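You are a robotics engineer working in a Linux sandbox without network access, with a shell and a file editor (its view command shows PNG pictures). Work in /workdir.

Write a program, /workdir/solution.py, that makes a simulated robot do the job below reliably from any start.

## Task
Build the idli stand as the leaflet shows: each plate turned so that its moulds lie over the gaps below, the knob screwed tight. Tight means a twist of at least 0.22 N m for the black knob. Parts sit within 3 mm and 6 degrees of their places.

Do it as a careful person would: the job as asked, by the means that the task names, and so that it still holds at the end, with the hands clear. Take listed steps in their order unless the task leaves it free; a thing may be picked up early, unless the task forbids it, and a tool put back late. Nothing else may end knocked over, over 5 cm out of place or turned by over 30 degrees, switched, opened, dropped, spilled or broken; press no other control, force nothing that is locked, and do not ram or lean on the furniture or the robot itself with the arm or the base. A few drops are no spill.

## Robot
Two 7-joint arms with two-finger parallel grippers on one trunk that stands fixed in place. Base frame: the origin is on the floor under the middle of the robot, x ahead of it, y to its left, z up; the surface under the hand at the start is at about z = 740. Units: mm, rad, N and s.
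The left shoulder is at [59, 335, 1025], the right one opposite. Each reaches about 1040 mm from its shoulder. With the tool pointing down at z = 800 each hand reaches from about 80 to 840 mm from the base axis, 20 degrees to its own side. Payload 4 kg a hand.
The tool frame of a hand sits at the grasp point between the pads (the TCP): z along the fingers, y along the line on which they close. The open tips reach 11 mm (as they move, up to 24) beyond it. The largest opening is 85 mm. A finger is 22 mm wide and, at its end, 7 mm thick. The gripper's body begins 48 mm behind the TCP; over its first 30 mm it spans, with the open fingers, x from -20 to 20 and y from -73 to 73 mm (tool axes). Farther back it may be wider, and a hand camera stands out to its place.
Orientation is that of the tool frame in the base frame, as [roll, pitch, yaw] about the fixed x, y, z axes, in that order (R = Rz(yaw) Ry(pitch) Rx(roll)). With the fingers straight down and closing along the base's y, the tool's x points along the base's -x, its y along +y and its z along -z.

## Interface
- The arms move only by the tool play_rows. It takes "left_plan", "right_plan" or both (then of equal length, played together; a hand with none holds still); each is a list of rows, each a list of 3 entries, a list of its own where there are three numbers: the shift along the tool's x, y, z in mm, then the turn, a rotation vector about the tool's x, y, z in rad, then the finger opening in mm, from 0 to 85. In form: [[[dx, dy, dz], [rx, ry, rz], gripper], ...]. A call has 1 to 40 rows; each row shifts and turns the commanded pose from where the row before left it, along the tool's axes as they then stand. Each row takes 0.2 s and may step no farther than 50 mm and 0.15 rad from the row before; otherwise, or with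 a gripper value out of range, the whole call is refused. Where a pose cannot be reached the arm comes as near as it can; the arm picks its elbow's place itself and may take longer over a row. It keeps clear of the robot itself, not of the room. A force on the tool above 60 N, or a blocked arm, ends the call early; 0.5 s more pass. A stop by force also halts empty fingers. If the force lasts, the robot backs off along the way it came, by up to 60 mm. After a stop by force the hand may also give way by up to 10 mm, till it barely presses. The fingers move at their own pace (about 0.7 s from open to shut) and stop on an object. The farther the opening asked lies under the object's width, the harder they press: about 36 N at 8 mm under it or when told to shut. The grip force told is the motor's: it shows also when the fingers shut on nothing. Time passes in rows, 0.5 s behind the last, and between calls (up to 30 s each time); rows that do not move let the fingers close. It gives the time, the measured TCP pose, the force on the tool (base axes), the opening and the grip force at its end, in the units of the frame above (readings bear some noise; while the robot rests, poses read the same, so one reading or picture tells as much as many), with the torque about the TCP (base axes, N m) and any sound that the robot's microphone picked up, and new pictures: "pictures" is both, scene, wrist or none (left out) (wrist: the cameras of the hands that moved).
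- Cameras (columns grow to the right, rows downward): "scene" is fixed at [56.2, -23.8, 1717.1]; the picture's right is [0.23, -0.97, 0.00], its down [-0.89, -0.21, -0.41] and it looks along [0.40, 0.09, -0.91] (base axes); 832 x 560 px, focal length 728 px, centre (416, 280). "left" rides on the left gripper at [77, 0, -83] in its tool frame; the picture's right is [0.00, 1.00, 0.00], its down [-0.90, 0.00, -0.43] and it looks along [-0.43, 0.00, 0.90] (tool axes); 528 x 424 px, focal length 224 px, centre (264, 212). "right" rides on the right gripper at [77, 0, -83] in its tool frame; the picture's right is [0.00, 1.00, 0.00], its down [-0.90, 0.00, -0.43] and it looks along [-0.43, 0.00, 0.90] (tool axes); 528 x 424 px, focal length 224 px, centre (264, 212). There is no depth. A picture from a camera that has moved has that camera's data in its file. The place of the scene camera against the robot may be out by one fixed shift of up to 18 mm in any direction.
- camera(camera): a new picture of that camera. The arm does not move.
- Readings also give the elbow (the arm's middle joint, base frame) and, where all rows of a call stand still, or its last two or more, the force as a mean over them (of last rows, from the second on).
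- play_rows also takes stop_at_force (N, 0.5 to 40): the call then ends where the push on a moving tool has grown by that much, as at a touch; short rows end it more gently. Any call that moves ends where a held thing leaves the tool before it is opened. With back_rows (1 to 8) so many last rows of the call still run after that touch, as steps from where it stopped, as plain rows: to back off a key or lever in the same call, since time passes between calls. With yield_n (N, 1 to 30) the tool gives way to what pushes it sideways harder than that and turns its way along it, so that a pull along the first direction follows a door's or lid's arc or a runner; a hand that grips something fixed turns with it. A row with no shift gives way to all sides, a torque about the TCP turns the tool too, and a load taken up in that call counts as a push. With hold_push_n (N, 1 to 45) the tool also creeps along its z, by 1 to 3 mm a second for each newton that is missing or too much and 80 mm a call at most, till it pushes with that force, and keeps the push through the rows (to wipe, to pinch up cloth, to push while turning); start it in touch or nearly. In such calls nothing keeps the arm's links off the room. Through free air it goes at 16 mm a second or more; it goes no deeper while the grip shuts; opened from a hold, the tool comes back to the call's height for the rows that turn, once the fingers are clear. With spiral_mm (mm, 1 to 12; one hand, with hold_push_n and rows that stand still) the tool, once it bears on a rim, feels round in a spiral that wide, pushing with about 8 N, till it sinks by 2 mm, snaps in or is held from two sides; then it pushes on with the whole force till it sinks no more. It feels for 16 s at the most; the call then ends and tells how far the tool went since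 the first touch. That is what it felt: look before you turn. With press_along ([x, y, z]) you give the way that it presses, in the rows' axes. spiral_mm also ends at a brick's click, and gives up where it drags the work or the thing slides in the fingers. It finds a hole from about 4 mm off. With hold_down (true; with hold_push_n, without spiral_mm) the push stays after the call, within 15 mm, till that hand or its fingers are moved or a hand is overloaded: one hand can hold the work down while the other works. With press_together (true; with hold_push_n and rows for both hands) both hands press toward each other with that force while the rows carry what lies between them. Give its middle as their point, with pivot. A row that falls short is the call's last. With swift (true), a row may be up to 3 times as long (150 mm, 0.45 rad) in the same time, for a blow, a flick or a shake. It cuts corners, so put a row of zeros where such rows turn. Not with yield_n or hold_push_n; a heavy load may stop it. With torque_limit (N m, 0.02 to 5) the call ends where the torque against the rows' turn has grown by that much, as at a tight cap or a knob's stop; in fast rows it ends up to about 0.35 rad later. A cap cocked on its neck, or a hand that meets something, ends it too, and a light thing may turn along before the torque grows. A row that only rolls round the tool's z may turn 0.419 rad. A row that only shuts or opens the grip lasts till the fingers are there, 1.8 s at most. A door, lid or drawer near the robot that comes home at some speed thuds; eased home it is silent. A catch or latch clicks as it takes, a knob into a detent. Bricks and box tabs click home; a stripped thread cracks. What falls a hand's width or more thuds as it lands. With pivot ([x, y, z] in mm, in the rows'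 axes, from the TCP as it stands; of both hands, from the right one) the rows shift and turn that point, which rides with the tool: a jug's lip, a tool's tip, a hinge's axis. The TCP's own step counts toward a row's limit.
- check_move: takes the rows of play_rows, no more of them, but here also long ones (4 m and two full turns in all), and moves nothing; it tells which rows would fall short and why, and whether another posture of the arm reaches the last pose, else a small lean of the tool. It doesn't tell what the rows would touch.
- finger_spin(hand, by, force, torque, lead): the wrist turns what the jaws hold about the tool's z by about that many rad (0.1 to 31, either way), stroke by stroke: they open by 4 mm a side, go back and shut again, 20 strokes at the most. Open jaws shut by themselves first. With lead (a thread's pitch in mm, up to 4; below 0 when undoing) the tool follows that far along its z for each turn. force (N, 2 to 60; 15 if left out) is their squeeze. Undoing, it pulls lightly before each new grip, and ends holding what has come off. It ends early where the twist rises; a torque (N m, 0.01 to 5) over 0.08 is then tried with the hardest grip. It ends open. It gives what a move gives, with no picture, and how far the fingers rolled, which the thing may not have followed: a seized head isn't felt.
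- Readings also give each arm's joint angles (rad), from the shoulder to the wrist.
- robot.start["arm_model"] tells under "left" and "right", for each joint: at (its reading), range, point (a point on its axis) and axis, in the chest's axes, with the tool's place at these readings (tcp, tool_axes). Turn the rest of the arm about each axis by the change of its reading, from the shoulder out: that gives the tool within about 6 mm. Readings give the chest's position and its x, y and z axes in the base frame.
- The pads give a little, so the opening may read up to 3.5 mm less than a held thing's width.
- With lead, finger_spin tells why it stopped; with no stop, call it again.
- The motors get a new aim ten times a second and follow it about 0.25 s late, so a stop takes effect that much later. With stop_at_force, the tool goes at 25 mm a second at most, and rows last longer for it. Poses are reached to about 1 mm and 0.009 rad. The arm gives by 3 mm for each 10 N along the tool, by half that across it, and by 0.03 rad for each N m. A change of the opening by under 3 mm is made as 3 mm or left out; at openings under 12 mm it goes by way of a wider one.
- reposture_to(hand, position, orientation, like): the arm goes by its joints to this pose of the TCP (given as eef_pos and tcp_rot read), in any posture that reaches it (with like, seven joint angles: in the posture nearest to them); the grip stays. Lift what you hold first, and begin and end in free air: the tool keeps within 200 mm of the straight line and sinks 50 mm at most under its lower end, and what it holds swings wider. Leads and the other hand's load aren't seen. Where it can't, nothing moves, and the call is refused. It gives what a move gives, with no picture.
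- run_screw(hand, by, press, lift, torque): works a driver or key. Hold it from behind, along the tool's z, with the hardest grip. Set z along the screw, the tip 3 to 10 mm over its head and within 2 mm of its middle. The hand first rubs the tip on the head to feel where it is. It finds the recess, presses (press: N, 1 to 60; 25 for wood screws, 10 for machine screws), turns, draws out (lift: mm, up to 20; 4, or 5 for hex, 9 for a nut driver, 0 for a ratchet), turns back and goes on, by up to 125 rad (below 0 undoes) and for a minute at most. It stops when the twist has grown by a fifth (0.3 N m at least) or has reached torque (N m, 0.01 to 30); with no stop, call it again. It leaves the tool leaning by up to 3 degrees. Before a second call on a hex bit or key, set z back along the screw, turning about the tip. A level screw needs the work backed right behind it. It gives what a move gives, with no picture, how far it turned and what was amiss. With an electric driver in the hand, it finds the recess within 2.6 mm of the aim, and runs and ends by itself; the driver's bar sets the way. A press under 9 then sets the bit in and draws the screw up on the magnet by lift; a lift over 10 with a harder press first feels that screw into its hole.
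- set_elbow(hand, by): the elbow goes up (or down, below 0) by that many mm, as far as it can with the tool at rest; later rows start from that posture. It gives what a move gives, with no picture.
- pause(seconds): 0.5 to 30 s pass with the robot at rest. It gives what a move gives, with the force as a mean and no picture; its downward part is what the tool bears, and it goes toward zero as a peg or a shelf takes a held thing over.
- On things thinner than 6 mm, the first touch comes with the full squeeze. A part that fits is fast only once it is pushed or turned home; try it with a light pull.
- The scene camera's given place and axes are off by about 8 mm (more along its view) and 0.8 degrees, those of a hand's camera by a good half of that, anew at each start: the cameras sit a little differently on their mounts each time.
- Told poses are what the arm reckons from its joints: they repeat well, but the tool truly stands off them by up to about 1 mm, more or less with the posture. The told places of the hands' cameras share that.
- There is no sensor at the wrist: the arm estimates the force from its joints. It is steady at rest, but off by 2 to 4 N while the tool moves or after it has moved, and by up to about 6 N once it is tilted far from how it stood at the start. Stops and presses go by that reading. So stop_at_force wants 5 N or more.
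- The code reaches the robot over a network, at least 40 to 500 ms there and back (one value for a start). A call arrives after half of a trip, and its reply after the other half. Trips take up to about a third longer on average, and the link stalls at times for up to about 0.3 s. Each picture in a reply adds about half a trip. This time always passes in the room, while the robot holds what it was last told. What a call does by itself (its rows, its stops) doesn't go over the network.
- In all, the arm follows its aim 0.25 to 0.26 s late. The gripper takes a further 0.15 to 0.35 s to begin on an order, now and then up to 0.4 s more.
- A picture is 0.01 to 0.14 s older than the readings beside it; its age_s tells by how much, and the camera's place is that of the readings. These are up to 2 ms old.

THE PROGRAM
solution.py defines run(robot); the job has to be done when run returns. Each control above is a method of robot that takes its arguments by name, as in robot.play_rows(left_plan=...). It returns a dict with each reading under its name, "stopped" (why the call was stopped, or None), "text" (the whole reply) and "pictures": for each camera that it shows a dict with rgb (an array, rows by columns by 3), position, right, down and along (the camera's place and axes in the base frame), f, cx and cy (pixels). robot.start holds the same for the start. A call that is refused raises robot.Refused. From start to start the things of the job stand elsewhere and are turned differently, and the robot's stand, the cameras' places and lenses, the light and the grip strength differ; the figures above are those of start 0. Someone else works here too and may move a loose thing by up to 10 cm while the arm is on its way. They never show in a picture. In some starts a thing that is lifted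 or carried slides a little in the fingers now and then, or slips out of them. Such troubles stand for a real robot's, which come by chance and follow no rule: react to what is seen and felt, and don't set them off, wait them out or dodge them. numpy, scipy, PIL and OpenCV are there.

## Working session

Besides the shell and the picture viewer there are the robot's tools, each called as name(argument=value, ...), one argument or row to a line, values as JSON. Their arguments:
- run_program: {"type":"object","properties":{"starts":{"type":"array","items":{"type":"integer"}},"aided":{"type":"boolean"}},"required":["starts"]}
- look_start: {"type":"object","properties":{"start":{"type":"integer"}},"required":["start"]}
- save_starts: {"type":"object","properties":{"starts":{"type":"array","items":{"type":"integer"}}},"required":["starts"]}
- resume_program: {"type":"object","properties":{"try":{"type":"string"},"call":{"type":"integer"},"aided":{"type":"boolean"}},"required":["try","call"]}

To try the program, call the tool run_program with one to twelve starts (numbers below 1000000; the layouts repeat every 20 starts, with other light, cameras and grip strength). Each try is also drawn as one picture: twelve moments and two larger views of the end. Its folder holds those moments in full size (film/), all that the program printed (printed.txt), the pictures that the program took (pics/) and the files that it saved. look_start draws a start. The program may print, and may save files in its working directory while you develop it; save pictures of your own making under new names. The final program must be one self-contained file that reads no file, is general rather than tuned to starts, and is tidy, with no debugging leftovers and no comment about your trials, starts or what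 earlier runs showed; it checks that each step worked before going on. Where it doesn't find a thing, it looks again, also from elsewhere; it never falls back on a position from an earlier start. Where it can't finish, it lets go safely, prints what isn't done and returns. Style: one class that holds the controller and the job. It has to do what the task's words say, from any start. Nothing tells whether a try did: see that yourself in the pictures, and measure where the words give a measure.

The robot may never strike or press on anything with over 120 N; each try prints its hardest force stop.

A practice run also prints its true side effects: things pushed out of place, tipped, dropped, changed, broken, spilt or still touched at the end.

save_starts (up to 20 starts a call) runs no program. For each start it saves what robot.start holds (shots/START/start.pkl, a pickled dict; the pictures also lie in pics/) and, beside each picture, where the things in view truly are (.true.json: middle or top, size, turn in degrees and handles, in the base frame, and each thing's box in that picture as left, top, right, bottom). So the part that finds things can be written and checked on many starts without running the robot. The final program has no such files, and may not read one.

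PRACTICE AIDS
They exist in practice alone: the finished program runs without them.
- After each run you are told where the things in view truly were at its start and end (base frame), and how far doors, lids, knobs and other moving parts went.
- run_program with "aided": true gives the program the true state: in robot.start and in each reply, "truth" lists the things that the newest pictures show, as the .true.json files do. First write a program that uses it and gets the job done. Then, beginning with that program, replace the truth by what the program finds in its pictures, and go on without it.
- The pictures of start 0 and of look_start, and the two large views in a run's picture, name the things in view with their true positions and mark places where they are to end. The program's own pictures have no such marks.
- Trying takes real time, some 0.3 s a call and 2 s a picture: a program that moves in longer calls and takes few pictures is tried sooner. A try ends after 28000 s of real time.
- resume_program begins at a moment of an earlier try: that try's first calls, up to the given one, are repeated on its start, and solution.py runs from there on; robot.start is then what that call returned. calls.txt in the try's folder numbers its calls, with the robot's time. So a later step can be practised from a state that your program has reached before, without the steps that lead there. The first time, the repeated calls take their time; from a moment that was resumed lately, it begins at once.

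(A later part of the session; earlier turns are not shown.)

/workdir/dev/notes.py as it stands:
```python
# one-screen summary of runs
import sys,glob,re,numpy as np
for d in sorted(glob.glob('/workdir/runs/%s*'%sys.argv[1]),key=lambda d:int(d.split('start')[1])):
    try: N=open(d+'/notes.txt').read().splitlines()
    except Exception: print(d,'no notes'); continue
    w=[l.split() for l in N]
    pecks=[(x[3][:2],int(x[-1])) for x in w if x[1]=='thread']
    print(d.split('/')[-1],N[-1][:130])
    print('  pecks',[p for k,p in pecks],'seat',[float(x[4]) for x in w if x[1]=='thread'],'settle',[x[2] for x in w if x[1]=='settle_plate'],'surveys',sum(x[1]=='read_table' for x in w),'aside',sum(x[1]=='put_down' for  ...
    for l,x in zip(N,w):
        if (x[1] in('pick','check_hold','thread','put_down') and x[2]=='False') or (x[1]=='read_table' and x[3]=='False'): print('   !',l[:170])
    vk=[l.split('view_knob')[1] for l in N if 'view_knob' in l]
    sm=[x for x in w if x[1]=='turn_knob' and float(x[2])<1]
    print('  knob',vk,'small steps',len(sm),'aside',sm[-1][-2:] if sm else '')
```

```bash
cd /workdir/dev; python k5.py 031_start69 032_start91 032_start79 031_start63 032_start72| grep -v -E "^ (P|Fxy)" | cut -c1-420; cat x_tw.py
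```

```text
031_start69 grip 33 end 33 zero 0.23 sd 0.06 z0 915.0
 ang [ 0  4  9 15 20 25 28 32]
 tq  [ 6 19 34 38 58 56 50 62]
 sy  [84. 84. 84. 84. 84. 84. 84. 84.]
032_start91 grip 37 end 37 zero -0.13 sd 0.09 z0 915.0
 ang [ 0  6 12 19 25 31 36 38]
 tq  [30 26 37 31 51 42 60 48]
 sy  [172. 172. 172. 172. 172. 172. 171. 167.]
032_start79 grip 43 end 40 zero 0.09 sd 0.08 z0 915.0
 ang [-3  3  9 16 22 28 34 40]
 tq  [22 16 23 44 67 60 44 58]
 sy  [81. 81. 81. 81. 81. 81. 81. 81.]
031_start63 grip 37 end 43 zero 0.10 sd 0.07 z0 915.0
 ang [ 3  9 15 21 24 29 34 38 42]
 tq  [22 24 35 31 37 41 44 61 62]
 sy  [86. 86. 86. 86. 86. 86. 85. 85. 85.]
032_start72 grip 38 end 83 zero 0.02 sd 0.06 z0 915.0
 ang [ 1  7 13 19 26 29 33 39 45 50 55 59 64 68 68 69 69 70 70 70 70 71 71 72 72 72 72 72 73 73 74 74 75 76 75 76 77 76 77 77 77 78 78 78 79 79 79 80 79 80 81 81 81 81 82 82 82 82 83 83 83 84]
 tq  [14  9 24 19 19 20 29 22 31 35 37 36 45 47 22 37 51 46 31 29 43 35 37 43 33 43 52 36 35 45 35 39 38 29 28 33 27 30 50 40 46 37 40 33 44 37 53 49 39 38 35 34 45 37 49 36 42 48 59 51 54 46]
 sy  [  19.   19.   19.   19.   19.   19.   19.   19.   19.   19.   19.   19.   19.   19.   15.   15.   13.    8.    2.   -3.   -9.  -15.  -21.  -26.  -32.  -38.  -44.  -50.  -50.  -50.  -50.  -56.  -61.  -61.  -64.  -69.  -74.  -80.  -85.  -91.  -97.
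 -102. -108. -114. -120. -126. -132. -137. -144. -150. -155. -161. -167. -173. -179.  175.  174.  174.  172.  169.  164.  164.]

def _screw(self):
    plan = self.plan_strokes()
    self.view_knob(plan)
    for turns in np.arange(0, THREAD - 1, plan.stroke / (2 * np.pi)):
        self.take_knob(plan, THREAD - turns, 3)
        self.turn_knob(plan, plan.stroke)
        self.release_knob(plan.hand)
    return self.tighten_knob(plan)
def tighten_knob(self, plan):
    steps, most = round(plan.stroke / KNOB_STEP), 0.0
    self.open_round_knob(plan, 0)
    zero = np.mean([self.turn_knob(plan, KNOB_STEP) for _ in range(steps)])
    for k in range(4):
        self.take_knob(plan, 0, 19)
        twists = []
        while len(twists) < steps and most < 0.6:
            twists.append(self.turn_knob(plan, KNOB_STEP) - zero)
            most = max(most, sum(twists[-READINGS:]) / READINGS)
        self.release_knob(plan.hand)
        if most >= 0.6: break
    return most
IdliStand.screw_knob = _screw
IdliStand.tighten_knob = tighten_knob
```

run_program(
  starts=[80,81,82,83,84,85,86,87,89,90,92,93],
  aided=true,
)

```text
start 80: the program ran to its end; ended at 808 s after 569 calls; force stops 0; side effects: none; picture: runs/033_start80/film.png
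truly, at the start (base frame, mm): idli stand foot middle [509.0, -12.0, 823.0], turned -93.0 degrees; spacer sleeve middle [341.0, -10.0, 751.0], turned 113.0 degrees; idli plate middle [333.0, 221.0, 752.0], turned 105.0 degrees; spacer sleeve middle [354.0, 79.0, 751.0], turned 94.0 degrees; idli plate middle [316.0, -231.0, 752.0], turned -91.0 degrees; spacer sleeve middle [410.0, 94.0, 751.0], turned -153.0 degrees; idli plate middle [550.0, 232.0, 752.0], turned 74.0 degrees; spacer sleeve middle [243.0, 7.0, 751.0], turned -111.0 degrees; idli plate middle [532.0, -213.0, 752.0], turned 132.0 degrees; red washer middle [386.0, 8.0, 742.0], turned -23.0 degrees; black knob middle [362.0, -88.0, 755.0], turned 169.0 degrees; chilli chutney middle [480.0, -431.0, 757.0], turned -65.0 degrees; spice tin lid middle [465.0, 490.0, 756.0], turned 90.0 degrees; samosa middle [400.0, -430.0, 757.0], turned 21.0 degrees; samosa middle [316.0, -430.0, 757.0], turned 7.0 degrees; steel tray middle [395.0, -470.0, 745.0], turned 90.0 degrees
truly, at the end (base frame, mm): idli plate middle [510.0, -9.0, 842.0], turned 121.0 degrees; idli plate middle [510.0, -9.0, 876.0], turned -103.0 degrees; idli plate middle [510.0, -9.0, 774.0], turned 31.0 degrees; idli plate middle [509.0, -9.0, 808.0], turned 166.0 degrees; red washer middle [510.0, -9.0, 891.0], turned -44.0 degrees; black knob middle [509.0, -9.0, 909.0], turned 96.0 degrees; samosa middle [391.0, -510.0, 757.0], turned -166.0 degrees; fennel cup middle [290.0, 490.0, 761.0], turned 170.0 degrees; samosa middle [306.0, -510.0, 757.0], turned -180.0 degrees; samosa middle [400.0, -430.0, 757.0], turned 21.0 degrees; samosa middle [316.0, -430.0, 757.0], turned 7.0 degrees; steel tray middle [395.0, -470.0, 745.0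], turned 90.0 degrees; turmeric cup middle [298.0, 582.0, 761.0], turned 130.0 degrees; mint chutney middle [480.0, -509.0, 757.0], turned -90.0 degrees; chilli chutney middle [480.0, -431.0, 757.0], turned -65.0 degrees; spice tin lid middle [465.0, 490.0, 756.0], turned 90.0 degrees
567 The idli stand is built and its knob is tight, at about 0.45 N m.

start 81: the program ran to its end; ended at 988 s after 728 calls; force stops 0; side effects: none; picture: runs/033_start81/film.png
truly, at the start (base frame, mm): idli stand foot middle [416.0, -2.0, 823.0], turned -83.0 degrees; spacer sleeve middle [306.0, 53.0, 751.0], turned 18.0 degrees; idli plate middle [327.0, 191.0, 752.0], turned 108.0 degrees; spacer sleeve middle [537.0, 85.0, 751.0], turned 164.0 degrees; idli plate middle [344.0, -240.0, 752.0], turned 161.0 degrees; spacer sleeve middle [624.0, 28.0, 751.0], turned 119.0 degrees; idli plate middle [556.0, 209.0, 752.0], turned 82.0 degrees; spacer sleeve middle [297.0, -56.0, 751.0], turned -173.0 degrees; idli plate middle [541.0, -217.0, 752.0], turned 123.0 degrees; red washer middle [557.0, -32.0, 742.0], turned 106.0 degrees; black knob middle [258.0, 21.0, 755.0], turned -99.0 degrees; leaflet middle [786.0, 25.0, 873.0], turned -94.0 degrees; chilli chutney middle [480.0, -431.0, 757.0], turned -65.0 degrees; samosa middle [400.0, -430.0, 757.0], turned 21.0 degrees; samosa middle [315.0, -431.0, 757.0], turned 7.0 degrees
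truly, at the end (base frame, mm): idli stand foot middle [416.0, -4.0, 823.0], turned -161.0 degrees; spacer sleeve middle [416.0, -4.0, 831.0], turned -73.0 degrees; idli plate middle [415.0, -4.0, 808.0], turned -67.0 degrees; spacer sleeve middle [416.0, -4.0, 866.0], turned 86.0 degrees; idli plate middle [416.0, -4.0, 876.0], turned 112.0 degrees; idli plate middle [415.0, -4.0, 774.0], turned -22.0 degrees; idli plate middle [416.0, -4.0, 842.0], turned 67.0 degrees; red washer middle [416.0, -4.0, 891.0], turned 12.0 degrees; black knob middle [416.0, -4.0, 909.0], turned 144.0 degrees; samosa middle [391.0, -510.0, 757.0], turned -166.0 degrees; samosa middle [305.0, -510.0, 757.0], turned -180.0 degrees; samosa middle [400.0, -430.0, 757.0], turned 21.0 degrees; samosa middle [315.0, -431.0, 757.0], turned 7.0 degrees; steel tray middle [395.0, -470.0, 745.0], turned 90.0 degrees; mint chutney middle [480.0, -509.0, 757.0], turned -90.0 degrees; chilli chutney middle [480.0, -431.0, 757.0], turned -65.0 degrees
726 The idli stand is built and its knob is tight, at about 0.43 N m.

start 82: the program ran to its end; ended at 1170 s after 776 calls; force stops 0; side effects: none; picture: runs/033_start82/film.png
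truly, at the start (base frame, mm): idli stand foot middle [508.0, -45.0, 823.0], turned 90.0 degrees; spacer sleeve middle [312.0, -34.0, 751.0], turned -82.0 degrees; idli plate middle [383.0, 199.0, 752.0], turned -166.0 degrees; spacer sleeve middle [404.0, -117.0, 751.0], turned -31.0 degrees; idli plate middle [370.0, -251.0, 752.0], turned 93.0 degrees; spacer sleeve middle [514.0, 62.0, 751.0], turned 71.0 degrees; idli plate middle [598.0, 236.0, 752.0], turned 90.0 degrees; spacer sleeve middle [275.0, -81.0, 751.0], turned 160.0 degrees; idli plate middle [588.0, -276.0, 752.0], turned 122.0 degrees; red washer middle [455.0, 69.0, 742.0], turned 121.0 degrees; black knob middle [570.0, 78.0, 755.0], turned 143.0 degrees; spice tin lid middle [515.0, 440.0, 756.0], turned 90.0 degrees; fennel cup middle [340.0, 440.0, 761.0], turned 170.0 degrees; leaflet middle [827.0, -111.0, 873.0], turned -91.0 degrees; chilli chutney middle [530.0, -481.0, 757.0], turned -65.0 degrees; samosa middle [450.0, -480.0, 757.0], turned 21.0 degrees
truly, at the end (base frame, mm): idli stand foot middle [507.0, -44.0, 823.0], turned -19.0 degrees; idli plate middle [507.0, -44.0, 842.0], turned 112.0 degrees; idli plate middle [507.0, -44.0, 808.0], turned 68.0 degrees; idli plate middle [506.0, -44.0, 876.0], turned -23.0 degrees; idli plate middle [507.0, -44.0, 774.0], turned 23.0 degrees; red washer middle [507.0, -44.0, 891.0], turned 19.0 degrees; black knob middle [507.0, -44.0, 909.0], turned -1.0 degrees; fennel cup middle [340.0, 440.0, 761.0], turned 170.0 degrees; samosa middle [365.0, -481.0, 757.0], turned 7.0 degrees; turmeric cup middle [348.0, 532.0, 761.0], turned 130.0 degrees; samosa middle [355.0, -560.0, 757.0], turned -180.0 degrees; samosa middle [450.0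, -480.0, 757.0], turned 21.0 degrees; samosa middle [441.0, -560.0, 757.0], turned -166.0 degrees; steel tray middle [445.0, -520.0, 745.0], turned 90.0 degrees; mustard cup middle [340.0, 624.0, 761.0], turned 90.0 degrees; chilli chutney middle [530.0, -481.0, 757.0], turned -65.0 degrees
774 The idli stand is built and its knob is tight, at about 0.37 N m.

start 83: the program ran to its end; ended at 1096 s after 642 calls; force stops 0; side effects: none; picture: runs/033_start83/film.png
truly, at the start (base frame, mm): idli stand foot middle [475.0, 96.0, 823.0], turned 90.0 degrees; spacer sleeve middle [365.0, 41.0, 751.0], turned 158.0 degrees; idli plate middle [382.0, 326.0, 752.0], turned 108.0 degrees; spacer sleeve middle [282.0, 106.0, 751.0], turned -98.0 degrees; idli plate middle [355.0, -137.0, 752.0], turned -3.0 degrees; spacer sleeve middle [594.0, 94.0, 751.0], turned 60.0 degrees; idli plate middle [599.0, 278.0, 752.0], turned 96.0 degrees; spacer sleeve middle [291.0, 49.0, 751.0], turned -140.0 degrees; idli plate middle [581.0, -145.0, 752.0], turned 120.0 degrees; red washer middle [359.0, 94.0, 742.0], turned -2.0 degrees; black knob middle [349.0, -11.0, 755.0], turned 14.0 degrees; chilli chutney middle [530.0, -331.0, 757.0], turned -65.0 degrees; samosa middle [450.0, -330.0, 757.0], turned 21.0 degrees; samosa middle [366.0, -330.0, 757.0], turned 7.0 degrees; steel tray middle [445.0, -370.0, 745.0], turned 90.0 degrees; mint chutney middle [530.0, -409.0, 757.0], turned -90.0 degrees
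truly, at the end (base frame, mm): idli stand foot middle [474.0, 96.0, 823.0], turned 88.0 degrees; idli plate middle [474.0, 96.0, 876.0], turned 76.0 degrees; idli plate middle [474.0, 96.0, 842.0], turned 30.0 degrees; idli plate middle [474.0, 96.0, 808.0], turned 75.0 degrees; idli plate middle [473.0, 96.0, 774.0], turned 120.0 degrees; black knob middle [474.0, 96.0, 909.0], turned -67.0 degrees; samosa middle [356.0, -410.0, 757.0], turned -180.0 degrees; fennel cup middle [340.0, 590.0, 761.0], turned 170.0 degrees; samosa middle [441.0, -410.0, 757.0], turned -166.0 degrees; samosa middle [366.0, -330.0, 757.0], turned 7.0 degrees; steel tray middle [445.0, -370.0, 745.0], turned 90.0 degrees; samosa middle [450.0, -330.0, 757.0], turned 21.0 degrees; mint chutney middle [530.0, -409.0, 757.0], turned -90.0 degrees; turmeric cup middle [348.0, 682.0, 761.0], turned 130.0 degrees; spice tin lid middle [515.0, 590.0, 756.0], turned 90.0 degrees; chilli chutney middle [530.0, -331.0, 757.0], turned -65.0 degrees
640 The idli stand is built and its knob is tight, at about 0.47 N m.

start 84: the program ran to its end; ended at 962 s after 586 calls; force stops 0; side effects: none; picture: runs/033_start84/film.png
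truly, at the start (base frame, mm): idli stand foot middle [441.0, 17.0, 823.0], turned 88.0 degrees; spacer sleeve middle [294.0, 43.0, 751.0], turned 48.0 degrees; idli plate middle [319.0, 229.0, 752.0], turned -2.0 degrees; spacer sleeve middle [582.0, -17.0, 751.0], turned -71.0 degrees; idli plate middle [344.0, -213.0, 752.0], turned 164.0 degrees; spacer sleeve middle [336.0, 115.0, 751.0], turned 171.0 degrees; idli plate middle [530.0, 207.0, 752.0], turned 84.0 degrees; spacer sleeve middle [384.0, 110.0, 751.0], turned 104.0 degrees; idli plate middle [541.0, -185.0, 752.0], turned 138.0 degrees; red washer middle [239.0, 36.0, 742.0], turned -161.0 degrees; black knob middle [315.0, -43.0, 755.0], turned -66.0 degrees; chilli chutney middle [480.0, -431.0, 757.0], turned -65.0 degrees; samosa middle [400.0, -430.0, 757.0], turned 21.0 degrees; steel tray middle [395.0, -470.0, 745.0], turned 90.0 degrees; samosa middle [316.0, -430.0, 757.0], turned 7.0 degrees; mint chutney middle [480.0, -509.0, 757.0], turned -90.0 degrees
truly, at the end (base frame, mm): idli plate middle [443.0, 16.0, 842.0], turned -18.0 degrees; idli plate middle [443.0, 16.0, 808.0], turned -153.0 degrees; idli plate middle [443.0, 16.0, 876.0], turned 118.0 degrees; idli plate middle [443.0, 16.0, 774.0], turned 161.0 degrees; red washer middle [443.0, 17.0, 891.0], turned -167.0 degrees; black knob middle [443.0, 16.0, 909.0], turned -77.0 degrees; samosa middle [391.0, -510.0, 757.0], turned -166.0 degrees; fennel cup middle [290.0, 490.0, 761.0], turned 170.0 degrees; samosa middle [400.0, -430.0, 757.0], turned 21.0 degrees; samosa middle [306.0, -510.0, 757.0], turned -180.0 degrees; samosa middle [316.0, -430.0, 757.0], turned 7.0 degrees; steel tray middle [395.0, -470.0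, 745.0], turned 90.0 degrees; turmeric cup middle [298.0, 582.0, 761.0], turned 130.0 degrees; mint chutney middle [480.0, -509.0, 757.0], turned -90.0 degrees; chilli chutney middle [480.0, -431.0, 757.0], turned -65.0 degrees; spice tin lid middle [465.0, 490.0, 756.0], turned 90.0 degrees
584 The idli stand is built and its knob is tight, at about 0.46 N m.

start 85: the program ran to its end; ended at 963 s after 698 calls; force stops 0; side effects: none; picture: runs/033_start85/film.png
truly, at the start (base frame, mm): idli stand foot middle [557.0, 25.0, 823.0], turned -170.0 degrees; spacer sleeve middle [251.0, 29.0, 751.0], turned 50.0 degrees; idli plate middle [333.0, 205.0, 752.0], turned 115.0 degrees; spacer sleeve middle [278.0, -26.0, 751.0], turned -4.0 degrees; idli plate middle [357.0, -192.0, 752.0], turned 147.0 degrees; spacer sleeve middle [449.0, 27.0, 751.0], turned -78.0 degrees; idli plate middle [556.0, 211.0, 752.0], turned 75.0 degrees; spacer sleeve middle [403.0, -6.0, 751.0], turned -58.0 degrees; idli plate middle [540.0, -231.0, 752.0], turned 121.0 degrees; red washer middle [330.0, 47.0, 742.0], turned 101.0 degrees; black knob middle [323.0, -25.0, 755.0], turned -171.0 degrees; leaflet middle [783.0, 26.0, 873.0], turned -86.0 degrees; chilli chutney middle [480.0, -431.0, 757.0], turned -65.0 degrees; samosa middle [400.0, -430.0, 757.0], turned 21.0 degrees; spice tin lid middle [465.0, 490.0, 756.0], turned 90.0 degrees; steel tray middle [395.0, -470.0, 745.0], turned 90.0 degrees
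truly, at the end (base frame, mm): idli plate middle [557.0, 29.0, 842.0], turned 78.0 degrees; idli plate middle [557.0, 28.0, 876.0], turned 123.0 degrees; red washer middle [557.0, 28.0, 891.0], turned 47.0 degrees; black knob middle [556.0, 29.0, 909.0], turned 87.0 degrees; samosa middle [391.0, -510.0, 757.0], turned -166.0 degrees; samosa middle [305.0, -510.0, 757.0], turned -180.0 degrees; samosa middle [400.0, -430.0, 757.0], turned 21.0 degrees; samosa middle [315.0, -431.0, 757.0], turned 7.0 degrees; steel tray middle [395.0, -470.0, 745.0], turned 90.0 degrees; mint chutney middle [480.0, -509.0, 757.0], turned -90.0 degrees; chilli chutney middle [480.0, -431.0, 757.0], turned -65.0 degrees; spice tin lid middle [465.0, 490.0, 756.0], turned 90.0 degrees; spice tin middle [465.0, 720.0, 766.0], turned 90.0 degrees
696 The idli stand is built and its knob is tight, at about 0.43 N m.

start 86: the program ran to its end; ended at 924 s after 597 calls; force stops 0; side effects: none; picture: runs/033_start86/film.png
truly, at the start (base frame, mm): idli stand foot middle [537.0, 108.0, 823.0], turned 178.0 degrees; spacer sleeve middle [321.0, 120.0, 751.0], turned 163.0 degrees; idli plate middle [340.0, 300.0, 752.0], turned 110.0 degrees; spacer sleeve middle [430.0, 28.0, 751.0], turned 63.0 degrees; idli plate middle [339.0, -111.0, 752.0], turned 154.0 degrees; spacer sleeve middle [223.0, 104.0, 751.0], turned 54.0 degrees; idli plate middle [556.0, 292.0, 752.0], turned 74.0 degrees; spacer sleeve middle [369.0, 142.0, 751.0], turned 175.0 degrees; idli plate middle [540.0, -146.0, 752.0], turned 116.0 degrees; red washer middle [375.0, 33.0, 742.0], turned -56.0 degrees; black knob middle [295.0, 69.0, 755.0], turned -153.0 degrees; chilli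 chutney middle [480.0, -331.0, 757.0], turned -65.0 degrees; samosa middle [400.0, -330.0, 757.0], turned 21.0 degrees; mint chutney middle [480.0, -409.0, 757.0], turned -90.0 degrees; steel tray middle [395.0, -370.0, 745.0], turned 90.0 degrees; samosa middle [316.0, -330.0, 757.0], turned 7.0 degrees
truly, at the end (base frame, mm): idli stand foot middle [538.0, 106.0, 823.0], turned 176.0 degrees; idli plate middle [538.0, 106.0, 876.0], turned 45.0 degrees; idli plate middle [538.0, 105.0, 842.0], turned 180.0 degrees; idli plate middle [538.0, 106.0, 774.0], turned 88.0 degrees; idli plate middle [538.0, 105.0, 808.0], turned 134.0 degrees; red washer middle [538.0, 106.0, 891.0], turned -65.0 degrees; black knob middle [538.0, 106.0, 909.0], turned 151.0 degrees; samosa middle [391.0, -410.0, 757.0], turned -166.0 degrees; samosa middle [306.0, -410.0, 757.0], turned -180.0 degrees; fennel cup middle [290.0, 590.0, 761.0], turned 170.0 degrees; mint chutney middle [480.0, -409.0, 757.0], turned -90.0 degrees; steel tray middle [395.0, -370.0, 745.0], turned 90.0 degrees; samosa middle [400.0, -330.0, 757.0], turned 21.0 degrees; samosa middle [316.0, -330.0, 757.0], turned 7.0 degrees; spice tin lid middle [465.0, 590.0, 756.0], turned 90.0 degrees; chilli chutney middle [480.0, -331.0, 757.0], turned -65.0 degrees
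595 The idli stand is built and its knob is tight, at about 0.47 N m.

start 87: the program ran to its end; ended at 892 s after 570 calls; force stops 0; side effects: none; picture: runs/033_start87/film.png
truly, at the start (base frame, mm): idli stand foot middle [455.0, 15.0, 823.0], turned 86.0 degrees; spacer sleeve middle [586.0, 70.0, 751.0], turned 68.0 degrees; idli plate middle [359.0, 259.0, 752.0], turned 97.0 degrees; spacer sleeve middle [353.0, -3.0, 751.0], turned -156.0 degrees; idli plate middle [353.0, -219.0, 752.0], turned 161.0 degrees; spacer sleeve middle [223.0, -81.0, 751.0], turned 95.0 degrees; idli plate middle [555.0, 205.0, 752.0], turned 2.0 degrees; spacer sleeve middle [325.0, 107.0, 751.0], turned -30.0 degrees; idli plate middle [530.0, -205.0, 752.0], turned 128.0 degrees; red washer middle [610.0, -46.0, 742.0], turned 103.0 degrees; black knob middle [292.0, -24.0, 755.0], turned -58.0 degrees; leaflet middle [778.0, -69.0, 873.0], turned -96.0 degrees; chilli chutney middle [480.0, -431.0, 757.0], turned -65.0 degrees; spice tin lid middle [465.0, 490.0, 756.0], turned 90.0 degrees; samosa middle [400.0, -430.0, 757.0], turned 21.0 degrees; steel tray middle [395.0, -470.0, 745.0], turned 90.0 degrees
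truly, at the end (base frame, mm): idli stand foot middle [455.0, 15.0, 823.0], turned 84.0 degrees; idli plate middle [455.0, 14.0, 808.0], turned 9.0 degrees; idli plate middle [456.0, 15.0, 876.0], turned -170.0 degrees; idli plate middle [456.0, 15.0, 774.0], turned -36.0 degrees; idli plate middle [456.0, 15.0, 842.0], turned 144.0 degrees; red washer middle [455.0, 15.0, 891.0], turned 135.0 degrees; black knob middle [455.0, 15.0, 909.0], turned -97.0 degrees; fennel cup middle [290.0, 490.0, 761.0], turned 170.0 degrees; samosa middle [391.0, -510.0, 757.0], turned -166.0 degrees; samosa middle [306.0, -510.0, 757.0], turned -180.0 degrees; samosa middle [400.0, -430.0, 757.0], turned 21.0 degrees; samosa middle [316.0, -430.0, 757.0], turned 7.0 degrees; steel tray middle [395.0, -470.0, 745.0], turned 90.0 degrees; turmeric cup middle [298.0, 582.0, 761.0], turned 130.0 degrees; mint chutney middle [480.0, -509.0, 757.0], turned -90.0 degrees; spice tin lid middle [465.0, 490.0, 756.0], turned 90.0 degrees
568 The idli stand is built and its knob is tight, at about 0.47 N m.

start 89: the program ran to its end; ended at 933 s after 577 calls; force stops 0; side effects: none; picture: runs/033_start89/film.png
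truly, at the start (base frame, mm): idli stand foot middle [473.0, 28.0, 823.0], turned 89.0 degrees; spacer sleeve middle [289.0, 60.0, 751.0], turned 6.0 degrees; idli plate middle [340.0, 194.0, 752.0], turned 176.0 degrees; spacer sleeve middle [271.0, 8.0, 751.0], turned 118.0 degrees; idli plate middle [351.0, -238.0, 752.0], turned 146.0 degrees; spacer sleeve middle [596.0, 4.0, 751.0], turned 116.0 degrees; idli plate middle [554.0, 226.0, 752.0], turned 69.0 degrees; spacer sleeve middle [263.0, -73.0, 751.0], turned 115.0 degrees; idli plate middle [545.0, -206.0, 752.0], turned 130.0 degrees; red washer middle [341.0, 59.0, 742.0], turned 61.0 degrees; black knob middle [360.0, -71.0, 755.0], turned 77.0 degrees; chilli chutney middle [480.0, -431.0, 757.0], turned -65.0 degrees; samosa middle [400.0, -430.0, 757.0], turned 21.0 degrees; steel tray middle [395.0, -470.0, 745.0], turned 90.0 degrees; samosa middle [316.0, -430.0, 757.0], turned 7.0 degrees; mint chutney middle [480.0, -509.0, 757.0], turned -90.0 degrees
truly, at the end (base frame, mm): idli stand foot middle [473.0, 27.0, 823.0], turned 82.0 degrees; idli plate middle [474.0, 27.0, 842.0], turned 141.0 degrees; idli plate middle [474.0, 27.0, 876.0], turned -174.0 degrees; idli plate middle [473.0, 28.0, 774.0], turned 139.0 degrees; red washer middle [474.0, 28.0, 891.0], turned 50.0 degrees; black knob middle [473.0, 27.0, 909.0], turned 2.0 degrees; samosa middle [391.0, -510.0, 757.0], turned -166.0 degrees; fennel cup middle [290.0, 490.0, 761.0], turned 170.0 degrees; samosa middle [400.0, -430.0, 757.0], turned 21.0 degrees; samosa middle [306.0, -510.0, 757.0], turned -180.0 degrees; samosa middle [316.0, -430.0, 757.0], turned 7.0 degrees; steel tray middle [395.0, -470.0, 745.0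], turned 90.0 degrees; mint chutney middle [480.0, -509.0, 757.0], turned -90.0 degrees; turmeric cup middle [298.0, 582.0, 761.0], turned 130.0 degrees; chilli chutney middle [480.0, -431.0, 757.0], turned -65.0 degrees; spice tin lid middle [465.0, 490.0, 756.0], turned 90.0 degrees
575 The idli stand is built and its knob is tight, at about 0.46 N m.

start 90: the program ran to its end; ended at 825 s after 476 calls; force stops 0; side effects: none; picture: runs/033_start90/film.png
truly, at the start (base frame, mm): idli stand foot middle [455.0, 100.0, 823.0], turned 90.0 degrees; spacer sleeve middle [326.0, 78.0, 751.0], turned 47.0 degrees; idli plate middle [336.0, 286.0, 752.0], turned 177.0 degrees; spacer sleeve middle [584.0, 146.0, 751.0], turned 113.0 degrees; idli plate middle [334.0, -125.0, 752.0], turned 157.0 degrees; spacer sleeve middle [360.0, 129.0, 751.0], turned -168.0 degrees; idli plate middle [526.0, 330.0, 752.0], turned 87.0 degrees; spacer sleeve middle [256.0, 155.0, 751.0], turned 109.0 degrees; idli plate middle [531.0, -97.0, 752.0], turned 135.0 degrees; red washer middle [300.0, 140.0, 742.0], turned -159.0 degrees; black knob middle [560.0, 98.0, 755.0], turned 8.0 degrees; spice tin lid middle [465.0, 590.0, 756.0], turned 90.0 degrees; chilli chutney middle [480.0, -331.0, 757.0], turned -65.0 degrees; samosa middle [400.0, -330.0, 757.0], turned 21.0 degrees; mint chutney middle [480.0, -409.0, 757.0], turned -90.0 degrees; steel tray middle [395.0, -370.0, 745.0], turned 90.0 degrees
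truly, at the end (base frame, mm): idli stand foot middle [453.0, 98.0, 823.0], turned 90.0 degrees; idli plate middle [336.0, 286.0, 752.0], turned 177.0 degrees; spacer sleeve middle [491.0, 72.0, 841.0], turned -115.0 degrees; idli plate middle [453.0, 99.0, 808.0], turned -167.0 degrees; idli plate middle [453.0, 98.0, 842.0], turned 59.0 degrees; idli plate middle [452.0, 99.0, 774.0], turned 147.0 degrees; red washer middle [300.0, 140.0, 742.0], turned -159.0 degrees; black knob middle [299.0, 17.0, 755.0], turned 9.0 degrees; samosa middle [391.0, -410.0, 757.0], turned -166.0 degrees; samosa middle [306.0, -410.0, 757.0], turned -180.0 degrees; fennel cup middle [290.0, 590.0, 761.0], turned 170.0 degrees; mint chutney middle [480.0, -409.0, 757.0], turned -90.0 degrees; steel tray middle [395.0, -370.0, 745.0], turned 90.0 degrees; samosa middle [400.0, -330.0, 757.0], turned 21.0 degrees; samosa middle [316.0, -330.0, 757.0], turned 7.0 degrees; spice tin lid middle [465.0, 590.0, 756.0], turned 90.0 degrees
473 Not finished: the next sleeve is nowhere to be seen.  Still to do: sleeve, plate, washer, knob, tighten the knob.

start 92: the program ran to its end; ended at 901 s after 590 calls; force stops 0; side effects: none; picture: runs/033_start92/film.png
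truly, at the start (base frame, mm): idli stand foot middle [393.0, -117.0, 823.0], turned 24.0 degrees; spacer sleeve middle [275.0, 11.0, 751.0], turned -120.0 degrees; idli plate middle [334.0, 171.0, 752.0], turned -101.0 degrees; spacer sleeve middle [397.0, 21.0, 751.0], turned -179.0 degrees; idli plate middle [329.0, -375.0, 752.0], turned 90.0 degrees; spacer sleeve middle [260.0, -190.0, 751.0], turned 178.0 degrees; idli plate middle [525.0, 88.0, 752.0], turned 92.0 degrees; spacer sleeve middle [355.0, -253.0, 751.0], turned -105.0 degrees; idli plate middle [517.0, -314.0, 752.0], turned -96.0 degrees; red washer middle [326.0, 2.0, 742.0], turned -122.0 degrees; black knob middle [260.0, -107.0, 755.0], turned 136.0 degrees; chilli chutney middle [480.0, -531.0, 757.0], turned -65.0 degrees; samosa middle [400.0, -530.0, 757.0], turned 21.0 degrees; mint chutney middle [480.0, -609.0, 757.0], turned -90.0 degrees; leaflet middle [755.0, -117.0, 873.0], turned -87.0 degrees; steel tray middle [395.0, -570.0, 745.0], turned 90.0 degrees
truly, at the end (base frame, mm): idli stand foot middle [390.0, -113.0, 823.0], turned 17.0 degrees; idli plate middle [390.0, -112.0, 876.0], turned -143.0 degrees; idli plate middle [390.0, -112.0, 808.0], turned 127.0 degrees; idli plate middle [390.0, -112.0, 842.0], turned 82.0 degrees; idli plate middle [389.0, -113.0, 774.0], turned -99.0 degrees; red washer middle [390.0, -112.0, 891.0], turned -139.0 degrees; black knob middle [390.0, -113.0, 909.0], turned 37.0 degrees; turmeric cup middle [298.0, 482.0, 761.0], turned 130.0 degrees; samosa middle [400.0, -530.0, 757.0], turned 21.0 degrees; samosa middle [316.0, -530.0, 757.0], turned 7.0 degrees; fennel cup middle [290.0, 390.0, 761.0], turned 170.0 degrees; mustard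 cup middle [290.0, 574.0, 761.0], turned 90.0 degrees; chilli chutney middle [480.0, -531.0, 757.0], turned -65.0 degrees; steel tray middle [395.0, -570.0, 745.0], turned 90.0 degrees; samosa middle [392.0, -610.0, 757.0], turned -166.0 degrees; samosa middle [306.0, -610.0, 757.0], turned -180.0 degrees
588 The idli stand is built and its knob is tight, at about 0.47 N m.

start 93: the program ran to its end; ended at 1021 s after 696 calls; force stops 0; side effects: none; picture: runs/033_start93/film.png
truly, at the start (base frame, mm): idli stand foot middle [441.0, 25.0, 823.0], turned -90.0 degrees; spacer sleeve middle [283.0, -13.0, 751.0], turned 165.0 degrees; idli plate middle [322.0, 234.0, 752.0], turned 99.0 degrees; spacer sleeve middle [289.0, 101.0, 751.0], turned 113.0 degrees; idli plate middle [341.0, -188.0, 752.0], turned 159.0 degrees; spacer sleeve middle [242.0, -7.0, 751.0], turned -109.0 degrees; idli plate middle [540.0, 188.0, 752.0], turned 90.0 degrees; spacer sleeve middle [474.0, -66.0, 751.0], turned 156.0 degrees; idli plate middle [543.0, -193.0, 752.0], turned 178.0 degrees; red washer middle [589.0, -38.0, 742.0], turned -140.0 degrees; black knob middle [342.0, -42.0, 755.0], turned 87.0 degrees; spice tin lid middle [465.0, 490.0, 756.0], turned 90.0 degrees; chilli chutney middle [480.0, -431.0, 757.0], turned -65.0 degrees; fennel cup middle [290.0, 490.0, 761.0], turned 170.0 degrees; samosa middle [400.0, -430.0, 757.0], turned 21.0 degrees; leaflet middle [778.0, -87.0, 873.0], turned -96.0 degrees
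truly, at the end (base frame, mm): idli stand foot middle [443.0, 20.0, 823.0], turned 159.0 degrees; spacer sleeve middle [442.0, 20.0, 866.0], turned 40.0 degrees; idli plate middle [442.0, 21.0, 876.0], turned -58.0 degrees; idli plate middle [443.0, 20.0, 842.0], turned 78.0 degrees; idli plate middle [443.0, 21.0, 774.0], turned -11.0 degrees; idli plate middle [442.0, 21.0, 808.0], turned 123.0 degrees; red washer middle [443.0, 20.0, 891.0], turned 105.0 degrees; black knob middle [443.0, 20.0, 909.0], turned -88.0 degrees; samosa middle [391.0, -510.0, 757.0], turned -166.0 degrees; fennel cup middle [290.0, 490.0, 761.0], turned 170.0 degrees; samosa middle [400.0, -430.0, 757.0], turned 21.0 degrees; samosa middle [306.0, -510.0, 757.0], turned -180.0 degrees; samosa middle [316.0, -430.0, 757.0], turned 7.0 degrees; steel tray middle [395.0, -470.0, 745.0], turned 90.0 degrees; mint chutney middle [480.0, -509.0, 757.0], turned -90.0 degrees; turmeric cup middle [298.0, 582.0, 761.0], turned 130.0 degrees
694 The idli stand is built and its knob is tight, at about 0.42 N m.
```

```bash
cd /workdir/dev; python notes.py 033 | cut -c1-200; for r in $(ls ../runs | grep -E '^033_'); do python k5.py $r 2>&1 | grep -E "grip|Error"; done
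```

```text
033_start80 567 The idli stand is built and its knob is tight, at about 0.45 N m.
  pecks [2, 0, 0, 0, 0, 0, 0, 0, 0, 0] seat [-1.1, -0.9, -1.4, -0.4, -1.2, -0.7, -0.4, -1.3, -1.9, -1.9] settle ['0.0', '1.0', '0.9', '1.1'] surveys 2 aside 0
  knob [' 5.0 [509.0, -10.0] -9.0', ' -1.5 [509.0, -8.0] -13.0'] small steps 39 aside ['[-0.1,', '-0.6]']
033_start81 726 The idli stand is built and its knob is tight, at about 0.43 N m.
  pecks [0, 0, 0, 0, 0, 0, 0, 0, 0, 0] seat [-0.7, -1.0, -0.7, -0.5, -0.7, -0.7, -0.1, -0.1, -0.2, -0.0] settle ['0.0', '1.1', '0.6', '0.9'] surveys 2 aside 2
  knob [' 6.0 [416.0, -3.0] 15.0', ' -0.5 [417.0, -4.0] -68.0'] small steps 140 aside ['[-0.8,', '1.1]']
033_start82 774 The idli stand is built and its knob is tight, at about 0.37 N m.
  pecks [0, 0, 0, 0, 0, 0, 0, 0, 0, 0] seat [-0.9, -0.5, -0.8, -0.6, 0.0, -0.4, -0.2, -0.7, 2.0, -0.8] settle ['0.0', '1.3', '1.2', '1.2'] surveys 4 aside 3
   ! 157 put_down False [596.0, 237.0, 741.0]
   ! 369 put_down False [594.0, 238.0, 741.0]
  knob [' 5.5 [506.0, -43.0] 3.0', ' 0.5 [506.0, -45.0] -23.0'] small steps 140 aside ['[0.6,', '1.8]']
033_start83 640 The idli stand is built and its knob is tight, at about 0.47 N m.
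  pecks [0, 0, 1, 0, 0, 0, 0, 0, 0, 0] seat [5.7, -0.2, -0.2, -1.1, -0.7, -1.0, -0.5, -1.2, -0.5, 0.6] settle ['0.0', '0.7', '0.9', '1.0'] surveys 4 aside 2
   ! 98 pick False sleeve left [595.0, 94.0] 0.61 [1.08, 0.61] 1.2 26.6 
   ! 246 check_hold False plate [-0.2, 0.8, -6.7] [0.038, 0.02]
  knob [' 5.0 [472.0, 94.0] -9.0', ' -1.0 [474.0, 97.0] -14.0'] small steps 38 aside ['[-0.9,', '-1.3]']
033_start84 584 The idli stand is built and its knob is tight, at about 0.46 N m.
  pecks [0, 0, 0, 0, 0, 0, 0, 0, 0, 1] seat [-0.4, -0.3, -0.5, -0.1, -0.7, -0.0, -0.5, -1.3, -0.5, -1.3] settle ['0.0', '0.7', '1.2', '1.0'] surveys 2 aside 1
  knob [' 5.5 [441.0, 16.0] 36.0', ' -0.5 [444.0, 16.0] 28.0'] small steps 38 aside ['[-1.2,', '0.3]']
033_start85 696 The idli stand is built and its knob is tight, at about 0.43 N m.
  pecks [2, 0, 0, 0, 0, 0, 0, 0, 0, 0] seat [0.1, 0.1, 0.4, 0.5, 0.1, -0.5, 0.4, -1.5, -2.4, -1.8] settle ['0.0', '1.2', '1.4', '1.2'] surveys 2 aside 0
  knob [' 5.0 [556.0, 24.0] -8.0', ' -1.0 [556.0, 28.0] -58.0'] small steps 140 aside ['[2.2,', '-1.0]']
033_start86 595 The idli stand is built and its knob is tight, at about 0.47 N m.
  pecks [1, 0, 0, 0, 0, 0, 0, 0, 0, 0] seat [-0.6, -1.2, -1.5, -1.2, -1.5, -1.1, -1.5, -1.3, 1.2, -1.7] settle ['0.0', '1.1', '1.1', '1.0'] surveys 3 aside 1
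   ! 322 check_hold False plate [0.7, -1.1, -6.2] [-0.003, -0.0]
  knob [' 5.5 [537.0, 107.0] -40.0', ' -1.0 [537.0, 106.0] -45.0'] small steps 38 aside ['[-0.3,', '0.5]']
033_start87 568 The idli stand is built and its knob is tight, at about 0.47 N m.
  pecks [0, 0, 0, 0, 0, 0, 0, 0, 0, 0] seat [-0.5, -1.4, -1.2, -1.0, -0.8, -0.2, -2.2, -1.1, 1.5, -0.8] settle ['0.0', '0.8', '1.1', '0.8'] surveys 2 aside 1
  knob [' 4.5 [454.0, 14.0] 14.0', ' -1.0 [455.0, 14.0] 10.0'] small steps 40 aside ['[-0.3,', '0.2]']
033_start89 575 The idli stand is built and its knob is tight, at about 0.46 N m.
  pecks [0, 0, 0, 0, 0, 0, 0, 0, 0, 0] seat [-1.0, -0.3, -0.2, -0.5, -0.8, -0.5, -2.0, -0.4, -0.6, -1.0] settle ['0.0', '1.3', '1.0', '1.3'] surveys 3 aside 0
   ! 128 pick False plate right [545.0, -205.0] 0.61 [-1.27, 0.61] -0.6 30.0 
  knob [' 5.5 [472.0, 29.0] 15.0', ' -1.5 [474.0, 28.0] 6.0'] small steps 37 aside ['[-1.1,', '0.9]']
033_start90 473 Not finished: the next sleeve is nowhere to be seen.  Still to do: sleeve, plate, washer, knob, tighten the knob.
  pecks [0, 1, 0, 0, 0, 0] seat [-1.5, 123.4, -1.0, -1.4, -1.3, -1.0] settle ['0.0', '1.2', '0.6'] surveys 6 aside 3
   ! 156 put_down False [265.0, 75.0, 741.0]
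   ! 170 read_table False False [454.0, 101.0] {'plate': [[334.0, -125.0], [530.0, -96.0], [335.0, 286.0], [526.0, 330.0]], 'knob': [[299.0, 18.0]], 'washer': [[299.0, 141.0]]
   ! 237 read_table True False [454.0, 101.0] {'plate': [[530.0, -96.0], [334.0, -125.0], [336.0, 287.0], [526.0, 330.0]], 'knob': [[299.0, 18.0]], 'washer': [[299.0, 141.0]],
   ! 263 thread False plate 123.4 pecks 1
   ! 265 put_down False [531.0, -96.0, 741.0]
   ! 406 read_table False False [452.0, 99.0] {'plate': [[336.0, 286.0]], 'knob': [[299.0, 18.0]], 'washer': [[299.0, 142.0]], 'sleeve': []}
   ! 473 read_table True False [452.0, 99.0] {'plate': [[336.0, 287.0]], 'knob': [[298.0, 17.0]], 'washer': [[299.0, 142.0]], 'sleeve': []}
  knob [] small steps 0 aside 
033_start92 588 The idli stand is built and its knob is tight, at about 0.47 N m.
  pecks [0, 0, 0, 0, 0, 0, 0, 0, 0, 0] seat [-0.1, 0.2, -0.1, 0.0, -1.2, -0.9, -0.6, -0.5, -0.4, -0.8] settle ['0.0', '1.4', '0.6', '1.2'] surveys 3 aside 0
   ! 312 pick False plate right [333.0, 172.0] 0.0 [-0.58, 0.0] -1.16 30.0 
  knob [' 6.0 [391.0, -115.0] -44.0', ' -1.0 [389.0, -111.0] -53.0'] small steps 42 aside ['[1.2,', '-1.2]']
033_start93 694 The idli stand is built and its knob is tight, at about 0.42 N m.
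  pecks [0, 0, 1, 0, 0, 0, 0, 0, 0, 0] seat [-1.0, -0.6, -1.0, -0.9, -1.0, -1.3, -1.0, -0.5, -1.3, -0.4] settle ['0.0', '0.7', '1.1', '0.6'] surveys 2 aside 0
  knob [' 5.5 [439.0, 24.0] -31.0', ' -1.0 [442.0, 20.0] -148.0'] small steps 140 aside ['[-0.5,', '-0.9]']
033_start80 grip 37 end 59 zero 0.02 sd 0.07 z0 915.0
033_start81 grip 24 end 45 zero 0.03 sd 0.08 z0 915.0
033_start82 grip 27 end 45 zero -0.04 sd 0.10 z0 915.0
033_start83 grip 35 end 41 zero -0.07 sd 0.08 z0 915.0
033_start84 grip 29 end 32 zero 0.06 sd 0.08 z0 915.0
033_start85 grip 25 end 64 zero 0.04 sd 0.07 z0 915.0
033_start86 grip 38 end 55 zero -0.04 sd 0.08 z0 915.0
033_start87 grip 37 end 63 zero -0.16 sd 0.11 z0 915.0
033_start89 grip 42 end 43 zero 0.13 sd 0.06 z0 915.0
    print(run,'grip %.0f'%R[:,4].mean(),'end %.0f'%(tot-2160),'zero %.2f sd %.2f'%(z,np.std(zero)),'z0',first)
IndexError: too many indices for array: array is 1-dimensional, but 2 were indexed
033_start92 grip 35 end 72 zero -0.04 sd 0.05 z0 915.0
033_start93 grip 24 end 45 zero 0.07 sd 0.06 z0 915.0
```

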